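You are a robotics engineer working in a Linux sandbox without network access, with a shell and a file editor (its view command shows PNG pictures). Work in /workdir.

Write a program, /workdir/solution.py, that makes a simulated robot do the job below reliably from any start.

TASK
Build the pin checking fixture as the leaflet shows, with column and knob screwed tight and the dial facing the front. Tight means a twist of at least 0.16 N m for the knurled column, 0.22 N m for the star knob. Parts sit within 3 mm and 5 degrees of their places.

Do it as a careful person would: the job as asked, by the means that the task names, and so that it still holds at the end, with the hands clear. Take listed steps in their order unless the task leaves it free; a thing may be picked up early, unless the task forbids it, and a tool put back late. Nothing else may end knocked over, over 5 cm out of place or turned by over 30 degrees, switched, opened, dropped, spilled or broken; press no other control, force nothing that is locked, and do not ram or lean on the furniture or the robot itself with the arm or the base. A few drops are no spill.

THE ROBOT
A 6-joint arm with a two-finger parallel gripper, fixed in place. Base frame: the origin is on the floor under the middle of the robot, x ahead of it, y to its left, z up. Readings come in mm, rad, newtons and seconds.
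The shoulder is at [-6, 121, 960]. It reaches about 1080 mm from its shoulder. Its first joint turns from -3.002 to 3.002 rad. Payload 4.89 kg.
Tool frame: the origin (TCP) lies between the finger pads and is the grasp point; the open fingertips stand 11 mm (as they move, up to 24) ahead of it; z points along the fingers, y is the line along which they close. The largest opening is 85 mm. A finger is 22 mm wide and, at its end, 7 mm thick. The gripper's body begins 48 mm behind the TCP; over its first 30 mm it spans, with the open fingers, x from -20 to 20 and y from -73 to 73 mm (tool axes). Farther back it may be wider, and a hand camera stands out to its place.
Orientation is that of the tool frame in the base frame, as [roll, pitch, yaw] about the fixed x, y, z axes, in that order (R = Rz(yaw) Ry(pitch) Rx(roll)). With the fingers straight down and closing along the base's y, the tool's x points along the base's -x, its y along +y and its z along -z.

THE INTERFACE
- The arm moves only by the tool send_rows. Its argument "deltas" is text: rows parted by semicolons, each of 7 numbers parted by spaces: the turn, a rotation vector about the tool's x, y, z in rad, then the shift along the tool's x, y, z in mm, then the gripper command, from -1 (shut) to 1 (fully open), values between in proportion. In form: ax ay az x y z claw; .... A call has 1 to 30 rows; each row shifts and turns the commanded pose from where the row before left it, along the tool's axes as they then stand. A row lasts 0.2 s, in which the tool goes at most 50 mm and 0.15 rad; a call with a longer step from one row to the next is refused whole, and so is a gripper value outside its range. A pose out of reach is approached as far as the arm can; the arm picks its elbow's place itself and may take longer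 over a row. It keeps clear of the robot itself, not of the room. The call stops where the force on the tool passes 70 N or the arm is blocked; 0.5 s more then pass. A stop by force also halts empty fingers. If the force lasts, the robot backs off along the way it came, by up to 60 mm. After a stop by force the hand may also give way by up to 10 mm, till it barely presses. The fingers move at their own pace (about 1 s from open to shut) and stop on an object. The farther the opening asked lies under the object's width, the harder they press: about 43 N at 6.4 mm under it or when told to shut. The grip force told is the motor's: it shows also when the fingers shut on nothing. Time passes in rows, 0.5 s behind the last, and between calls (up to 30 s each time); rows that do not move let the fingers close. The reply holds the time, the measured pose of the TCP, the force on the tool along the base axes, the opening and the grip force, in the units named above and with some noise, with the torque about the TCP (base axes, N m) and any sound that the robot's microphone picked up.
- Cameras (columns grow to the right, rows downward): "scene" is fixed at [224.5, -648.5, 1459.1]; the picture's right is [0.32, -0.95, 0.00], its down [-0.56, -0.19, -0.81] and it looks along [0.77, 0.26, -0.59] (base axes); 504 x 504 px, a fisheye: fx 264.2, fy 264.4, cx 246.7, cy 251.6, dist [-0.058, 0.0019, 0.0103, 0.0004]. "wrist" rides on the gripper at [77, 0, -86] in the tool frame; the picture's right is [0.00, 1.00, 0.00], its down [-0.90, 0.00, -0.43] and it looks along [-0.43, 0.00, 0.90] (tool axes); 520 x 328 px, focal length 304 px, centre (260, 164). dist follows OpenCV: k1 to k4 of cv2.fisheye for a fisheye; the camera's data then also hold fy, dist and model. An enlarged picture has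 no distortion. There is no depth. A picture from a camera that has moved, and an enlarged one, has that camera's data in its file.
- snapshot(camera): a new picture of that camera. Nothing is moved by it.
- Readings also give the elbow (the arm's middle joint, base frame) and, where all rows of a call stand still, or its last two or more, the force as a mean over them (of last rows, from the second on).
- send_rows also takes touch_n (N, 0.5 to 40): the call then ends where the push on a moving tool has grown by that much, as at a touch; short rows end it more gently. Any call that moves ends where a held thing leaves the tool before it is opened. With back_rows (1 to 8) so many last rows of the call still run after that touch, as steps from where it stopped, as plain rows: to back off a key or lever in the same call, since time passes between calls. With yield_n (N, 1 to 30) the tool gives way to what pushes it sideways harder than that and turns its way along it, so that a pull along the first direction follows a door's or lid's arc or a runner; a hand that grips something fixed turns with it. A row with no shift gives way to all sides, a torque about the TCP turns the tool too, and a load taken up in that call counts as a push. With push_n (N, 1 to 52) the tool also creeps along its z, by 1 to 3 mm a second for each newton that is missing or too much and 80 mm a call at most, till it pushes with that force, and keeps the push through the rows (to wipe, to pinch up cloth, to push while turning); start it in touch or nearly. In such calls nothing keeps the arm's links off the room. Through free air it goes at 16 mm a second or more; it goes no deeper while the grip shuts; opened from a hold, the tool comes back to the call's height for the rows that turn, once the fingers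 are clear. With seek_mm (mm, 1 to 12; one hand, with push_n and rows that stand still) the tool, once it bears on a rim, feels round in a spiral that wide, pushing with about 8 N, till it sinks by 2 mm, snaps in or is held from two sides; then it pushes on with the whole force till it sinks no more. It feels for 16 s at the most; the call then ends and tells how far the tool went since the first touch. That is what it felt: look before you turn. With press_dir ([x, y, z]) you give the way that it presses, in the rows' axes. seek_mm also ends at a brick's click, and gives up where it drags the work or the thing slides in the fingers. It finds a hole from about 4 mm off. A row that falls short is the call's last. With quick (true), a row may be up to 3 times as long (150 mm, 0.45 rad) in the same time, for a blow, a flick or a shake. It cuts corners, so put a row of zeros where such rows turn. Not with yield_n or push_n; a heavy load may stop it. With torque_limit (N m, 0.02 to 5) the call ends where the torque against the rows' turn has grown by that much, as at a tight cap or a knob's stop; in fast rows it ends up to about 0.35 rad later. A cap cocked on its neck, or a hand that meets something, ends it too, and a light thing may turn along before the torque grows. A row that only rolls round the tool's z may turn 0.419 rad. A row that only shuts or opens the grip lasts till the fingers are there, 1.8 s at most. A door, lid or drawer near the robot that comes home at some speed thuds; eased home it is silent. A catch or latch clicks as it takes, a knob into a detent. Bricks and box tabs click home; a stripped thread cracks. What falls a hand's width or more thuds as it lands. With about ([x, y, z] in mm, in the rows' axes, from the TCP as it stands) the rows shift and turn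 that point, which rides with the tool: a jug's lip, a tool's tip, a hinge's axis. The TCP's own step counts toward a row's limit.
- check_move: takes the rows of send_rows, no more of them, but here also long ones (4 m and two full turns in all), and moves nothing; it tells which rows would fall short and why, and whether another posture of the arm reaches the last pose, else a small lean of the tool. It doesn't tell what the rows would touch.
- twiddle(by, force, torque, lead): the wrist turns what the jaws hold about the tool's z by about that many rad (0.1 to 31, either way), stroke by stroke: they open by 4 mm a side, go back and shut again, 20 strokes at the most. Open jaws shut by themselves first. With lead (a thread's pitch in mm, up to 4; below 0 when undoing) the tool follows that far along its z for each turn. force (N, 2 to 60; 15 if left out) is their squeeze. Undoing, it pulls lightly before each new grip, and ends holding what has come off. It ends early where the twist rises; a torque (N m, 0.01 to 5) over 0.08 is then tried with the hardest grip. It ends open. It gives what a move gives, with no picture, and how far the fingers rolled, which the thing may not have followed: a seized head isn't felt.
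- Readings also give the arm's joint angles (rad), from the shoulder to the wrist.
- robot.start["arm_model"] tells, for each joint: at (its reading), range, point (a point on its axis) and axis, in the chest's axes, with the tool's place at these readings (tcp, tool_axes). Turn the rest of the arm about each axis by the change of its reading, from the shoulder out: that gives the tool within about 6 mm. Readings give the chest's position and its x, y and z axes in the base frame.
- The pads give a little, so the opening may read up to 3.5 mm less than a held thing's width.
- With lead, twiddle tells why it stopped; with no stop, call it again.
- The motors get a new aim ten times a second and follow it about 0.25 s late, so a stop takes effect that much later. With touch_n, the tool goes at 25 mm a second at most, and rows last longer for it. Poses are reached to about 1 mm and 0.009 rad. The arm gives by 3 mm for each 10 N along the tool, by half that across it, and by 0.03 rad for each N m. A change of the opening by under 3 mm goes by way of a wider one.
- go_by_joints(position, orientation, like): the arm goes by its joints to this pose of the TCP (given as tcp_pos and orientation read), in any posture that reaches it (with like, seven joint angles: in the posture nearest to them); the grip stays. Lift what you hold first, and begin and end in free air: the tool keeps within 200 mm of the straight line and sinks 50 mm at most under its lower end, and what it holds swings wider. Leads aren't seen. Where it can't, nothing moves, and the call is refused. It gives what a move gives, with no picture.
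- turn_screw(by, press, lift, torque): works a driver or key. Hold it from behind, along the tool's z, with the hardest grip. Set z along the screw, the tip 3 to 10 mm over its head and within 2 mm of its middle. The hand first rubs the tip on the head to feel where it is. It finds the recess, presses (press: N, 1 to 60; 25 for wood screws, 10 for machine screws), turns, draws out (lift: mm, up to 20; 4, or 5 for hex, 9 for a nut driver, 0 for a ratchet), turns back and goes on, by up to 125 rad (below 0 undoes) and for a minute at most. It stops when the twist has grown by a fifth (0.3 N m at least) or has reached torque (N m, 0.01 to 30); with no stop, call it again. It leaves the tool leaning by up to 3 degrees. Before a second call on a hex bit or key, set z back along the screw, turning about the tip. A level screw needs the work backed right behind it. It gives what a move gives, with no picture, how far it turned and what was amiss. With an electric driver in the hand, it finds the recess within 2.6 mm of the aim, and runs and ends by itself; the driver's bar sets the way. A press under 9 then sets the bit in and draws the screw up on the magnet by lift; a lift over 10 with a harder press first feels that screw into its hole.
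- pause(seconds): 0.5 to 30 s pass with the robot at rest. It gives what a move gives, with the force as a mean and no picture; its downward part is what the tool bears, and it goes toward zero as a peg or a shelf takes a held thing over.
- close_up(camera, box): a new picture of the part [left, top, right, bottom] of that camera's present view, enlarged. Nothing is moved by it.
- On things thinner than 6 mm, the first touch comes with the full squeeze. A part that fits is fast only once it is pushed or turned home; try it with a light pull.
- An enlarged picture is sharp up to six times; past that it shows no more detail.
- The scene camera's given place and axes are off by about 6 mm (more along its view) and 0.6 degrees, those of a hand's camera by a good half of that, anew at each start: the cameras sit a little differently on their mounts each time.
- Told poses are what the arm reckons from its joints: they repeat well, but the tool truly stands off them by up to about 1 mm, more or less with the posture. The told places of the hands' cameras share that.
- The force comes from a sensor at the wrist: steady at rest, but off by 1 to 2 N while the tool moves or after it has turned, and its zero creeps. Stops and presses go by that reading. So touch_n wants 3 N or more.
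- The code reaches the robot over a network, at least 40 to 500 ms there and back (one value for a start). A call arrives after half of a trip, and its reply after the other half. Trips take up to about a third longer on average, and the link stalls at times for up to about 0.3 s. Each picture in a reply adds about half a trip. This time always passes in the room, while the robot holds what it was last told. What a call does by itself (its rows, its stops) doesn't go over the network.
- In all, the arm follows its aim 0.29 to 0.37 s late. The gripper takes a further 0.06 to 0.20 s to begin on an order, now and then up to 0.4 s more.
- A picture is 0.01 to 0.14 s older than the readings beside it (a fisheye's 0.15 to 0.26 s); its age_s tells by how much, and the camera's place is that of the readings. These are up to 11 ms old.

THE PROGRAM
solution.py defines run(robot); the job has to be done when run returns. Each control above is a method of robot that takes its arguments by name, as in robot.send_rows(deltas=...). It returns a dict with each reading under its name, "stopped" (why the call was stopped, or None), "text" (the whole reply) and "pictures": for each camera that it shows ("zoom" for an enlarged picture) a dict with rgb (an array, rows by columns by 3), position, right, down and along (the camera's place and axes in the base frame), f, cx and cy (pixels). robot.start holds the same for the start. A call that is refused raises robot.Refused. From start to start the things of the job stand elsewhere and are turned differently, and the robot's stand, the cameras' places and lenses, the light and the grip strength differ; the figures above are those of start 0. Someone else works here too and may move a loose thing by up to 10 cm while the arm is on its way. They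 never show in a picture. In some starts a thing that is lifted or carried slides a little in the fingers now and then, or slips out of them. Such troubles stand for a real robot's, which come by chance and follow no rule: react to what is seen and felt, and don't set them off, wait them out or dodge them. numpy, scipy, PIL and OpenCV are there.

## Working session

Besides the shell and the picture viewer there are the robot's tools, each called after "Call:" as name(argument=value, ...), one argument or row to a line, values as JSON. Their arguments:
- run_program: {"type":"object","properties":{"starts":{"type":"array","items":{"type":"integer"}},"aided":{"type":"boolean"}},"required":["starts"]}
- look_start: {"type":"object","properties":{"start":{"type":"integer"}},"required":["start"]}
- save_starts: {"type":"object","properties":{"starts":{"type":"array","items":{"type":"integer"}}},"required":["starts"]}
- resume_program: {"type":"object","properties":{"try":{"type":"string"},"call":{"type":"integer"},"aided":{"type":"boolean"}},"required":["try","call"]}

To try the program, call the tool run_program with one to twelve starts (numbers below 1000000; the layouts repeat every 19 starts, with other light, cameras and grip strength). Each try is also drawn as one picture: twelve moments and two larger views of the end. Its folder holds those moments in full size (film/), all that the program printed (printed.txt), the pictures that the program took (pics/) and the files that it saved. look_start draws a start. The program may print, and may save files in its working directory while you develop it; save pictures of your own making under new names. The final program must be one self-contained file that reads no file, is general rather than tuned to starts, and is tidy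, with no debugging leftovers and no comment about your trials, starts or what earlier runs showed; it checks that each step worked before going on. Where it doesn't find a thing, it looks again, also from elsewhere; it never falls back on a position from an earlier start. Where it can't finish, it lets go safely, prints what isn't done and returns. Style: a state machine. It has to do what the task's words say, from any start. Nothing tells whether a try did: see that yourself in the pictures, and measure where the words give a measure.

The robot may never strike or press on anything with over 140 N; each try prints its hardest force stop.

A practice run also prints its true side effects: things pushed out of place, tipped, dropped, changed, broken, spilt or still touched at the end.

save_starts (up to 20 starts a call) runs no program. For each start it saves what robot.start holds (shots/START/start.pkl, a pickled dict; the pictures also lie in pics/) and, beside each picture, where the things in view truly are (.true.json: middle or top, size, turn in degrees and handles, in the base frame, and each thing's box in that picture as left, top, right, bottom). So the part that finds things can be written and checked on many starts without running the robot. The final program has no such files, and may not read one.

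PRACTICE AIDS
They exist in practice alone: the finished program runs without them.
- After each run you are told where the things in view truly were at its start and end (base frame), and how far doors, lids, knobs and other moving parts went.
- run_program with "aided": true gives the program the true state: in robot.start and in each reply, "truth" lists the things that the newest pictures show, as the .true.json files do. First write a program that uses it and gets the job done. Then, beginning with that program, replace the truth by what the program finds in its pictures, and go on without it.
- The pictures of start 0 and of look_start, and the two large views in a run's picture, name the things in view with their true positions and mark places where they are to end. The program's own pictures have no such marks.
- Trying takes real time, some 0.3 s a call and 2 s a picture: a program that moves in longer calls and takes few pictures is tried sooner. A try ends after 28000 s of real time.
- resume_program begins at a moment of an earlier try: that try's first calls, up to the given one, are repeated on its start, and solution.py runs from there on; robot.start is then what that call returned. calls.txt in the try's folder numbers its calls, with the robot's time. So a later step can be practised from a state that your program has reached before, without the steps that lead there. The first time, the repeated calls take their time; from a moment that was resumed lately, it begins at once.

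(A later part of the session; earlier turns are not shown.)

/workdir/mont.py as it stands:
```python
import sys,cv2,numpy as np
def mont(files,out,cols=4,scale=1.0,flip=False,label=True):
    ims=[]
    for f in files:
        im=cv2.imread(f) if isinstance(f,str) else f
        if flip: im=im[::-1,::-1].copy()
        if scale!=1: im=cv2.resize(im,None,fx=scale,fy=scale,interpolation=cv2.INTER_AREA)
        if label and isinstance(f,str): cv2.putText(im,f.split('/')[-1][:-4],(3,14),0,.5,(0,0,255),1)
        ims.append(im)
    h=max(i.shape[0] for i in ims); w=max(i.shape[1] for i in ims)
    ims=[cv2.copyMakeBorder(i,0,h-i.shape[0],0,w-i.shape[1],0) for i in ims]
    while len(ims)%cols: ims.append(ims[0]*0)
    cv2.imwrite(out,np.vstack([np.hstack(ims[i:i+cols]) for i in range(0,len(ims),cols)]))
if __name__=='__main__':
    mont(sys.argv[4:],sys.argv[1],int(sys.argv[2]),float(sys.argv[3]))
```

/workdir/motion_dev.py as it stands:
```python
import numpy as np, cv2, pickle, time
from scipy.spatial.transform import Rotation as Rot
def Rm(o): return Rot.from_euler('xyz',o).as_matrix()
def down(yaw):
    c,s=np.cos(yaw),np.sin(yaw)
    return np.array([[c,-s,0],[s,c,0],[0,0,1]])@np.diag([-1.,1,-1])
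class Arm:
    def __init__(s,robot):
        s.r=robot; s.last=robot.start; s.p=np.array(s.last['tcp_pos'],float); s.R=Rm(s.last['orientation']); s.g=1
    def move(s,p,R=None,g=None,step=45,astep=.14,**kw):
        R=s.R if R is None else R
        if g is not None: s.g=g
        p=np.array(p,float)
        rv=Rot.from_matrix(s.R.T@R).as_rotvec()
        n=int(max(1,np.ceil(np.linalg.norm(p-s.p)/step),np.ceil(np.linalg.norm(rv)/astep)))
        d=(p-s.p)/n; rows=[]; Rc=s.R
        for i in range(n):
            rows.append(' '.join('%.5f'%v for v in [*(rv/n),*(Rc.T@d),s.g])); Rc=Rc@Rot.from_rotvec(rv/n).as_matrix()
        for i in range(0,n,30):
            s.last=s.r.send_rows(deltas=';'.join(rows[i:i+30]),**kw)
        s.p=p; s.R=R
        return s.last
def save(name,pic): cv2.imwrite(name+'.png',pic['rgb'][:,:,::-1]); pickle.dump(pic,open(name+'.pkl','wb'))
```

View /workdir/pics/m.png

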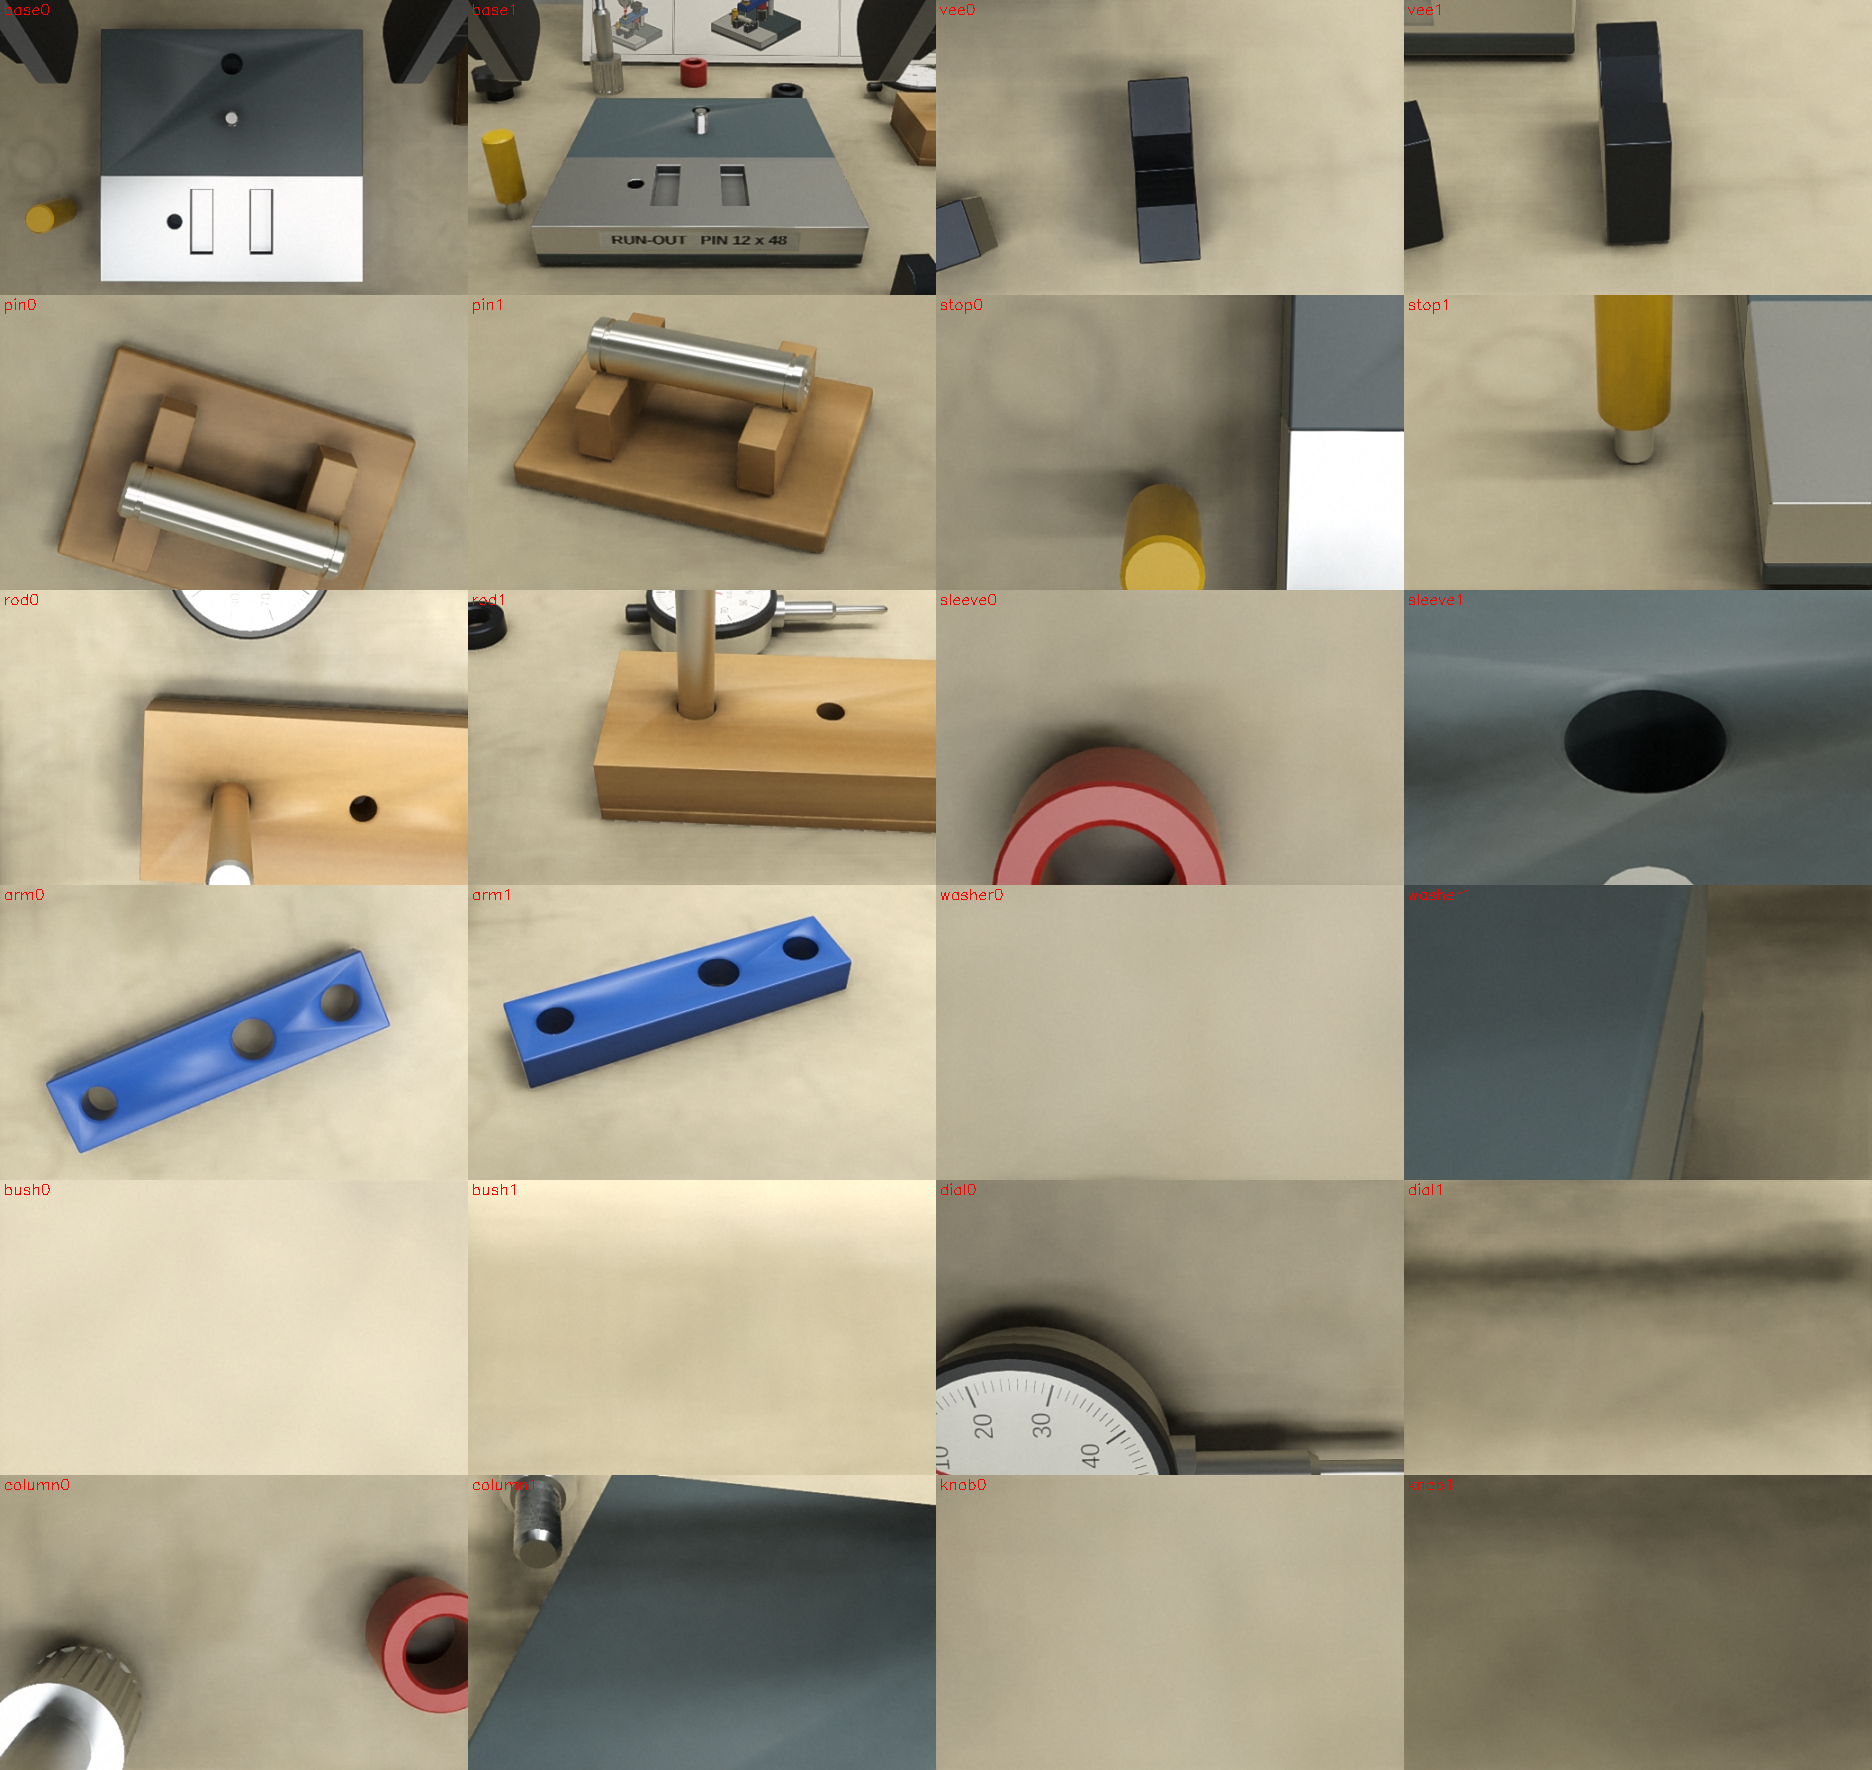

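```bash
cd /workdir; cat motion_dev.py > solution.py; cat >> solution.py <<'E'
np.set_printoptions(precision=2,suppress=True)
def run(robot):
    def go(rows,**kw):
        global p,R
        r=robot.send_rows(deltas=rows,**kw); q=np.array(r['tcp_pos']); Q=Rm(r['orientation'])
        print(rows[:60],'| t',r['time'],'d',R.T@(q-p),'rv',Rot.from_matrix(R.T@Q).as_rotvec()*57.3,r['stopped'],list(r['pictures']),r['width'],r['wrist_force'])
        p,R=q,Q
    global p,R
    p=np.array(robot.start['tcp_pos']); R=Rm(robot.start['orientation'])
    go('0 0 0.15 40 0 0 1'); go('0 0 0 0 0 0 1'); go('0 0 0 0 0 0 1')
    go('0 0 -0.15 -40 0 0 1'); go('0 0 0 0 0 0 1')
    go('0 0.15 0 40 0 0 1'); go('0 0 0 0 0 0 1');go('0 -0.15 0 0 0 0 1'); 
    go(';'.join(['0 0 0 0 45 0 1']*5)); go('0 0 0 0 0 0 1'); go('0 0 0 0 0 0 1')
    go(';'.join(['0 0 0 0 -45 0 1']*5)); go('0 0 0 0 0 0 1'); go('0 0 0 0 0 0 1')
    for i in range(6): go('0 0 0 0.2 0 0 1')
    for g in (.5,0,-.5,-.8,-1,-.5,1): go('0 0 0 0 0 0 %f'%g)
    go(';'.join(['0 0 0.4 0 0 0 1']*4)); go('0 0 0 0 0 0 1')
    print(robot.check_move(deltas='0 0 3 0 0 0 1;0 0 0 0 900 0 1'))
    r=robot.pause(seconds=1); print(r['text'])
E
```

```text
(no output)
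```

Call:
run_program(
  starts=[6],
)

```text
start 6: the program ran to its end; ended at 46 s after 31 calls; force stops 0; side effects: none; picture: runs/005_start6/film.png
truly, at the start (base frame, mm): fixture base middle [594.0, 110.0, 759.0], turned -90.0 degrees; vee block middle [485.0, 22.0, 753.0], turned -86.0 degrees; vee block middle [468.0, 77.0, 753.0], turned 19.0 degrees; reference pin middle [524.0, 377.0, 763.0], turned -18.0 degrees; end stop middle [561.0, 209.0, 764.0], turned -26.0 degrees; guide rod middle [641.0, -59.0, 788.0], turned -93.0 degrees; height sleeve middle [755.0, 117.0, 750.0], turned -156.0 degrees; gauge arm middle [434.0, -77.0, 747.0], turned -157.0 degrees; thick washer middle [721.0, 39.0, 744.0], turned -54.0 degrees; brass bush middle [633.0, -292.0, 751.0], turned 110.0 degrees; dial gauge middle [723.0, -85.0, 750.0], turned 1.0 degrees; knurled column middle [739.0, 190.0, 783.0], turned 142.0 degrees; star knob middle [724.0, 279.0, 752.0], turned 87.0 degrees; pin cradle middle [524.0, 377.0, 750.0], turned -108.0 degrees; leaflet middle [892.0, 15.0, 873.0], turned -91.0 degrees; parts block middle [636.0, -138.0, 767.0], turned -93.0 degrees
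truly, at the end (base frame, mm): fixture base middle [594.0, 110.0, 759.0], turned -90.0 degrees; vee block middle [485.0, 22.0, 753.0], turned -86.0 degrees; vee block middle [468.0, 77.0, 753.0], turned 19.0 degrees; end stop middle [561.0, 209.0, 764.0], turned -26.0 degrees; guide rod middle [641.0, -59.0, 788.0], turned -93.0 degrees; height sleeve middle [755.0, 117.0, 750.0], turned -156.0 degrees; gauge arm middle [434.0, -77.0, 747.0], turned -157.0 degrees; thick washer middle [721.0, 39.0, 744.0], turned -54.0 degrees; brass bush middle [633.0, -292.0, 751.0], turned 110.0 degrees; dial gauge middle [723.0, -85.0, 750.0], turned 1.0 degrees; knurled column middle [739.0, 190.0, 783.0], turned 142.0 degrees; star knob middle [724.0, 279.0, 752.0], turned 87.0 degrees; pin cradle middle [524.0, 377.0, 750.0], turned -108.0 degrees; leaflet middle [892.0, 15.0, 873.0], turned -91.0 degrees; parts block middle [636.0, -138.0, 767.0], turned -93.0 degrees
 0.] rv [0. 0. 0.] None [] 85.1 [0.2, -0.4, -0.3]
0 0 0 0 -45 0 1;0 0 0 0 -45 0 1;0 0 0 0 -45 0 1;0 0 0 0 -45  | t 17.4 d [  -0.46 -225.3    -0.33] rv [-0.17  0.   -0.  ] None [] 85.1 [-0.4, 0.6, 0.0]
0 0 0 0 0 0 1 | t 18.8 d [-0.2  0.1  0.2] rv [ 0.17 -0.    0.  ] None [] 85.1 [-0.1, 0.8, 0.2]
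0 0 0 0 0 0 1 | t 20.1 d [-0.   0.  -0.1] rv [0. 0. 0.] None [] 85.1 [0.5, 0.3, 0.4]
0 0 0 0.2 0 0 1 | t 21.4 d [0. 0. 0.] rv [0. 0. 0.] None [] 85.1 [0.5, 0.2, 0.2]
0 0 0 0.2 0 0 1 | t 22.7 d [0. 0. 0.] rv [0. 0. 0.] None [] 85.1 [0.0, 0.5, 0.5]
0 0 0 0.2 0 0 1 | t 24.0 d [0. 0. 0.] rv [0. 0. 0.] None [] 85.1 [0.1, 0.4, 0.2]
0 0 0 0.2 0 0 1 | t 25.4 d [0. 0. 0.] rv [0. 0. 0.] None [] 85.1 [0.2, 0.7, 0.3]
0 0 0 0.2 0 0 1 | t 26.7 d [ 0.7 -0.  -0. ] rv [0. 0. 0.] None [] 85.1 [-0.1, 0.5, -0.4]
0 0 0 0.2 0 0 1 | t 28.0 d [ 0.  -0.   0.1] rv [0. 0. 0.] None [] 85.1 [-0.4, 0.5, 0.0]
0 0 0 0 0 0 0.500000 | t 29.7 d [0. 0. 0.] rv [0. 0. 0.] None [] 64.4 [-0.4, 0.7, 0.3]
0 0 0 0 0 0 0.000000 | t 31.4 d [0. 0. 0.] rv [0. 0. 0.] None [] 42.5 [-0.5, 1.0, -0.4]
0 0 0 0 0 0 -0.500000 | t 33.2 d [0. 0. 0.] rv [0. 0. 0.] None [] 21.1 [-0.5, 0.6, 0.0]
0 0 0 0 0 0 -0.800000 | t 34.9 d [0. 0. 0.] rv [0. 0. 0.] None [] 8.5 [-0.4, 0.9, -0.3]
0 0 0 0 0 0 -1.000000 | t 36.5 d [0. 0. 0.] rv [0. 0. 0.] None [] 0.0 [-0.5, 1.1, -0.2]
0 0 0 0 0 0 -0.500000 | t 38.3 d [0. 0. 0.] rv [0. 0. 0.] None [] 20.7 [-0.8, 0.8, -0.7]
0 0 0 0 0 0 1.000000 | t 40.4 d [-0.   0.  -0.1] rv [0. 0. 0.] None [] 84.7 [-0.3, 0.6, -0.5]
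0 0 0.4 0 0 0 1;0 0 0.4 0 0 0 1;0 0 0.4 0 0 0 1;0 0 0.4 0 0  | t 42.3 d [-0.2  0.  -0.1] rv [ 0.28  0.05 91.51] None [] 84.7 [-1.3, 2.3, 0.5]
0 0 0 0 0 0 1 | t 43.6 d [-0.  -0.1  0. ] rv [-0.   -0.   -0.11] None [] 84.7 [-1.3, 3.0, 0.5]
{'stopped': None, 'text': 'would fall short: row 1, 2 (row 1: joint 6 at its end (1 is at the shoulder); short by 1.0 mm and 1.606 rad; another posture of the arm reaches the last pose)', 'would fall short': 'row 1, 2 (row 1: joint 6 at its end (1 is at the shoulder); short by 1.0 mm and 1.606 rad; another posture of the arm reaches the last pose)', 'pictures': {}}
time: 46.1
tcp_pos: [560.0, 170.8, 1034.7]
orientation: [-3.14, 0.002, 1.545]
wrist_force: [-1.1, 2.8, 0.8]
mean force: [-1.4, 2.77, 0.41]
wrist_torque: [-0.43, -0.17, 0.01]
width: 84.7
finger_force: 0.1
joint angles: [0.073, 0.08, 0.0, 1.765, 1.845, 1.573, 1.672]
elbow: [93.9, 9.9, 1384.2]
chest position: [0.2, -0.0, 959.8]
chest axes: [[1.0, 0.0, 0.0], [0.0, 1.0, 0.0], [0.0, 0.0, 1.0]]
```

```bash
cd /workdir; head -12 runs/005_start6/printed.txt
```

```text
0 0 0.15 40 0 0 1 | t 1.2 d [39.9  -0.02 -0.5 ] rv [-0.11 -0.12  8.37] None [] 85.1 [-0.1, -0.2, 1.1]
0 0 0 0 0 0 1 | t 2.5 d [-0.52 -0.13  0.4 ] rv [0.11 0.11 0.  ] None [] 85.1 [0.0, -0.3, 1.0]
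0 0 0 0 0 0 1 | t 3.8 d [ 0.  -0.  -0.1] rv [0. 0. 0.] None [] 85.1 [0.1, -0.1, 0.9]
0 0 -0.15 -40 0 0 1 | t 5.2 d [-39.13  -0.08   0.2 ] rv [ 0.01  0.05 -8.37] None [] 85.1 [0.6, -0.2, -0.3]
0 0 0 0 0 0 1 | t 6.5 d [ 0.1 -0.1  0.1] rv [-0.   -0.06  0.11] None [] 85.1 [-0.1, -0.3, -0.2]
0 0.15 0 40 0 0 1 | t 8.0 d [39.6 -0.3 -0.8] rv [-0.05  8.42 -0.06] None [] 85.1 [0.8, 0.4, -1.7]
0 0 0 0 0 0 1 | t 9.3 d [-0.26  0.    0.37] rv [ 0.11  0.29 -0.  ] None [] 85.1 [1.1, 0.4, -1.3]
0 -0.15 0 0 0 0 1 | t 10.6 d [0.08 0.   0.11] rv [-0.12 -8.71 -0.05] None [] 85.1 [0.2, 0.2, 0.1]
0 0 0 0 45 0 1;0 0 0 0 45 0 1;0 0 0 0 45 0 1;0 0 0 0 45 0 1; | t 12.7 d [  0.73 225.5    0.43] rv [0.24 0.   0.06] None [] 85.1 [-0.5, -0.3, -0.1]
0 0 0 0 0 0 1 | t 14.0 d [-0.  -0.1 -0.1] rv [-0.24 -0.11  0.  ] None [] 85.1 [-0.1, -0.3, -0.8]
0 0 0 0 0 0 1 | t 15.3 d [0. 0. 0.] rv [0. 0. 0.] None [] 85.1 [0.2, -0.4, -0.3]
0 0 0 0 -45 0 1;0 0 0 0 -45 0 1;0 0 0 0 -45 0 1;0 0 0 0 -45  | t 17.4 d [  -0.46 -225.3    -0.33] rv [-0.17  0.   -0.  ] None [] 85.1 [-0.4, 0.6, 0.0]
```

```bash
cd /workdir
cat > motion_dev.py <<'E'
import numpy as np, cv2, pickle, time, json
from scipy.spatial.transform import Rotation as Rot
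np.set_printoptions(precision=2,suppress=True)
def Rm(o): return Rot.from_euler('xyz',o).as_matrix()
def down(yaw,tilt=0):
    c,s=np.cos(yaw),np.sin(yaw)
    return np.array([[c,-s,0],[s,c,0],[0,0,1]])@np.diag([-1.,1,-1])@Rot.from_rotvec([0,-np.radians(tilt),0]).as_matrix()
class Arm:
    def __init__(s,robot):
        s.r=robot; s.take(robot.start); s.g=1
    def take(s,r):
        s.last=r; s.p=np.array(r['tcp_pos'],float); s.R=Rm(r['orientation']); return r
    def move(s,p=None,R=None,g=None,step=45,astep=.14,still=0,**kw):
        R=s.R if R is None else R
        p=s.p if p is None else np.array(p,float)
        if g is not None: s.g=g
        rv=Rot.from_matrix(s.R.T@R).as_rotvec()
        n=int(max(1,np.ceil(np.linalg.norm(p-s.p)/step),np.ceil(np.linalg.norm(rv)/astep)))
        d=(p-s.p)/n; rows=[]; Rc=s.R
        for i in range(n):
            rows.append(' '.join('%.5f'%v for v in [*(rv/n),*(Rc.T@d),s.g])); Rc=Rc@Rot.from_rotvec(rv/n).as_matrix()
        rows+=['0 0 0 0 0 0 %f'%s.g]*still
        for i in range(0,len(rows),30):
            s.take(s.r.send_rows(deltas=';'.join(rows[i:i+30]),**kw))
            if s.last['stopped']: break
        return s.last
    def zoom(s,name,P,sz):
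        cam=s.p+s.R@np.array([77,0,-86.]); d=s.R.T@(np.array(P)-cam)
        z=d@[-.43,0,.903]; u=260+304*d[1]/z; v=164+304*(d@[-.903,0,-.43])/z
        h=min(164,max(27.4,sz/2*304/z)); w=h*520/328
        u=np.clip(u,w,520-w); v=np.clip(v,h,328-h)
        r=s.r.close_up(camera='wrist',box=[u-w,v-h,u+w,v+h]); pic=r['pictures']['zoom']; pic['tcp']=s.p; pic['R']=s.R; pic['truth']=r.get('truth'); save(name,pic); return pic
def save(name,pic): cv2.imwrite(name+'.png',pic['rgb'][:,:,::-1]); pickle.dump(pic,open(name+'.pkl','wb'))
E
cat motion_dev.py > solution.py; cat >> solution.py <<'E'
def run(robot):
    a=Arm(robot)
    T={'base':([594,110,759],190),'vee':([485,22,753],60),'pin':([524,377,755],80),'stop':([561,209,764],65),'rod':([641,-59,788],110),'sleeve':([755,117,750],45),'arm':([434,-77,747],110),'washer':([721,39,744],45),'bush':([633,-292,751],45),'dial':([723,-85,750],100),'column':([739,190,783],100),'knob':([724,279,752],55),'block':([636,-138,767],170)}
    cam=np.array([77,0,-86.])
    for v,(yaw,tilt,hz) in enumerate(((0,-25.5,900),(0,30,890),(1.57,25,900))):
      for n,(P,sz) in T.items():
        P=np.array(P,float)
        R=down(yaw,tilt)
        if v==1 and P[0]<560: R=down(-1.3,tilt)
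        al=R@np.array([-.43,0,.903])
        c=R@cam; dist=(hz+c[2]-P[2])/-al[2]
        p=P-al*dist-c
        a.move(p,R); r=a.move(p,R,still=1)
        if np.linalg.norm(a.p-p)>2: print(n,v,'short',a.p-p)
        a.zoom('%s%d'%(n,v),P,sz)
    a.move([550,100,950],down(0,0))
    r=robot.snapshot(camera='scene'); save('scene',r['pictures']['scene'])
    r=robot.close_up(camera='scene',box=[270,220,390,380]); save('scenez',r['pictures']['zoom'])
E
```

```text
(no output)
```

Call:
run_program(
  starts=[6],
)

```text
start 6: the program ran to its end; ended at 190 s after 120 calls; force stops 0; side effects: none; picture: runs/006_start6/film.png
truly, at the start (base frame, mm): fixture base middle [594.0, 110.0, 759.0], turned -90.0 degrees; vee block middle [485.0, 22.0, 753.0], turned -86.0 degrees; vee block middle [468.0, 77.0, 753.0], turned 19.0 degrees; reference pin middle [524.0, 377.0, 763.0], turned -18.0 degrees; end stop middle [561.0, 209.0, 764.0], turned -26.0 degrees; guide rod middle [641.0, -59.0, 788.0], turned -93.0 degrees; height sleeve middle [755.0, 117.0, 750.0], turned -156.0 degrees; gauge arm middle [434.0, -77.0, 747.0], turned -157.0 degrees; thick washer middle [721.0, 39.0, 744.0], turned -54.0 degrees; brass bush middle [633.0, -292.0, 751.0], turned 110.0 degrees; dial gauge middle [723.0, -85.0, 750.0], turned 1.0 degrees; knurled column middle [739.0, 190.0, 783.0], turned 142.0 degrees; star knob middle [724.0, 279.0, 752.0], turned 87.0 degrees; pin cradle middle [524.0, 377.0, 750.0], turned -108.0 degrees; leaflet middle [892.0, 15.0, 873.0], turned -91.0 degrees; parts block middle [636.0, -138.0, 767.0], turned -93.0 degrees
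truly, at the end (base frame, mm): fixture base middle [594.0, 110.0, 759.0], turned -90.0 degrees; vee block middle [485.0, 22.0, 753.0], turned -86.0 degrees; vee block middle [468.0, 77.0, 753.0], turned 19.0 degrees; reference pin middle [524.0, 377.0, 763.0], turned -18.0 degrees; end stop middle [561.0, 209.0, 764.0], turned -26.0 degrees; guide rod middle [641.0, -59.0, 788.0], turned -93.0 degrees; height sleeve middle [755.0, 117.0, 750.0], turned -156.0 degrees; gauge arm middle [434.0, -77.0, 747.0], turned -157.0 degrees; thick washer middle [721.0, 39.0, 744.0], turned -54.0 degrees; brass bush middle [633.0, -292.0, 751.0], turned 110.0 degrees; dial gauge middle [723.0, -85.0, 750.0], turned 1.0 degrees; knurled column middle [739.0, 190.0, 783.0], turned 142.0 degrees; star knob middle [724.0, 279.0, 752.0], turned 87.0 degrees; parts block middle [636.0, -138.0, 767.0], turned -93.0 degrees; pin cradle middle [524.0, 377.0, 750.0], turned -108.0 degrees; leaflet middle [892.0, 15.0, 873.0], turned -91.0 degrees
```

```bash
cd /workdir; python3 -c "
from mont import *
n='base vee pin stop rod sleeve arm washer bush dial column knob'.split()
mont([f'runs/006_start6/{a}{v}.png' for a in n[7:] for v in (0,1,2)]+['runs/006_start6/block0.png','runs/006_start6/block2.png','runs/006_start6/scenez.png'],'pics/m.png',3,0.9,False)"
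```

```text
(no output)
```

View /workdir/pics/m.png

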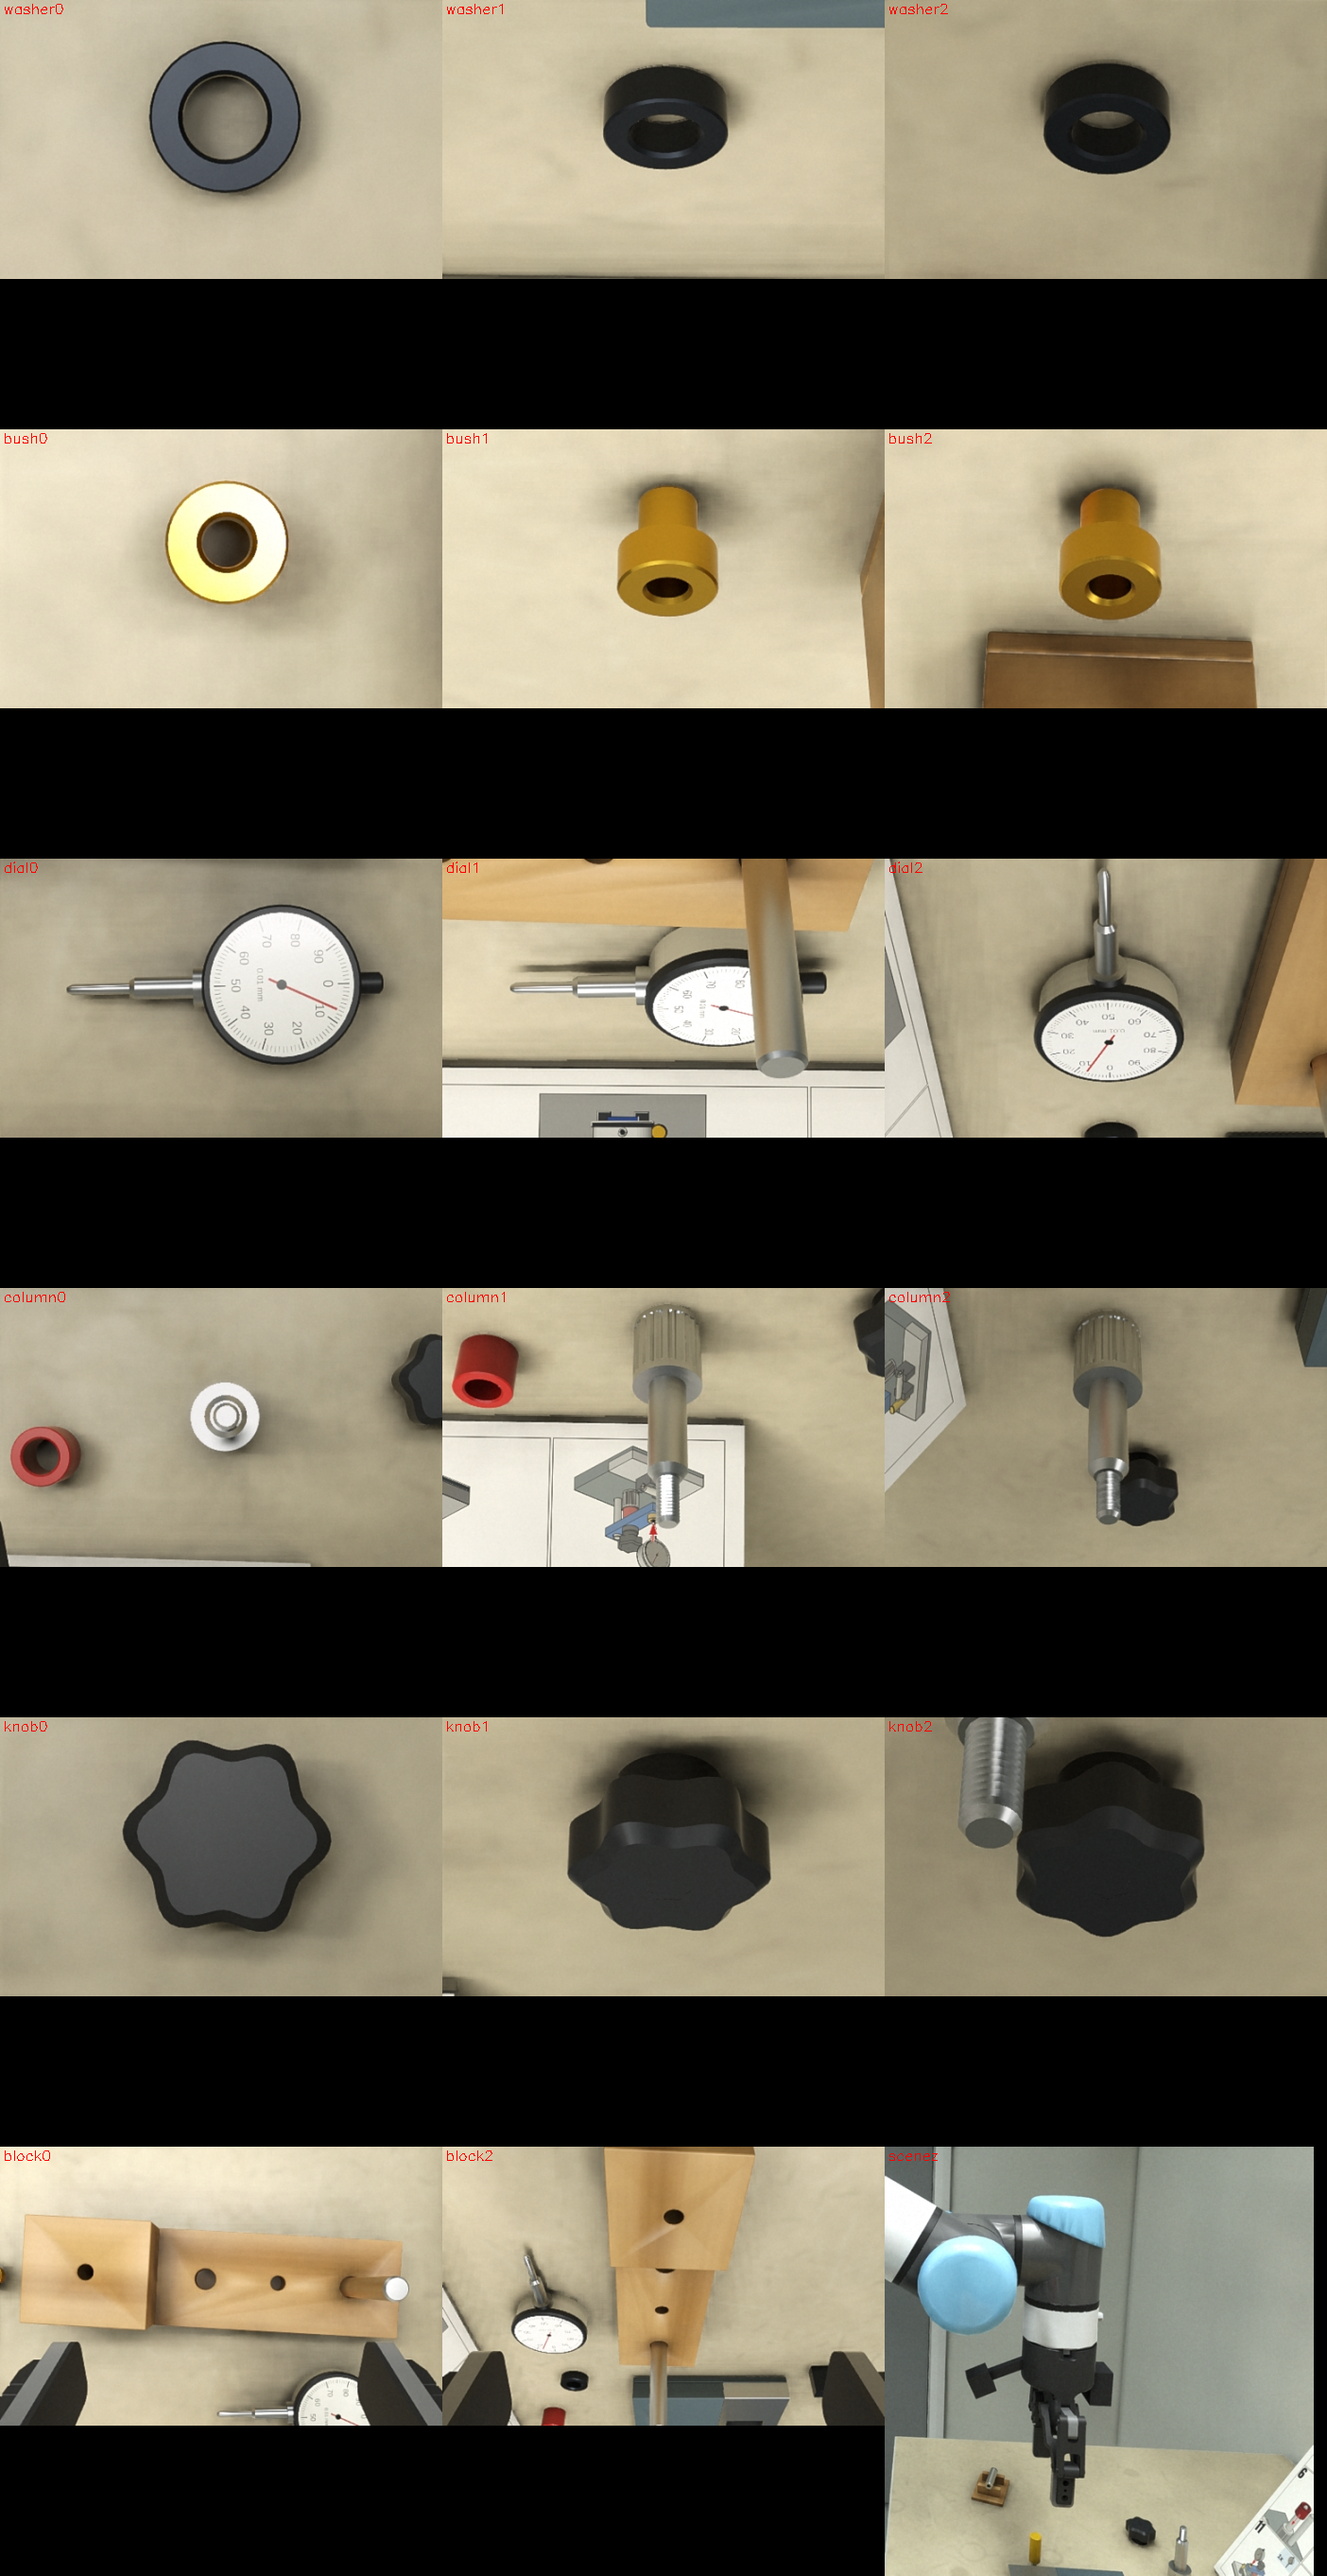

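```bash
mkdir -p /workdir/src; cd /workdir; cat > tri.py <<'E'
import pickle,numpy as np,cv2,sys
np.set_printoptions(precision=2,suppress=True)
def load(n,d='runs/006_start6/'): return pickle.load(open(d+n+'.pkl','rb'))
E
python3 -c "
from mont import *
n='base vee pin stop'.split()
mont([f'runs/006_start6/{a}{v}.png' for a in n for v in (1,2)]+['runs/006_start6/rod2.png'],'pics/m.png',3,1,False)"
```

```text
(no output)
```

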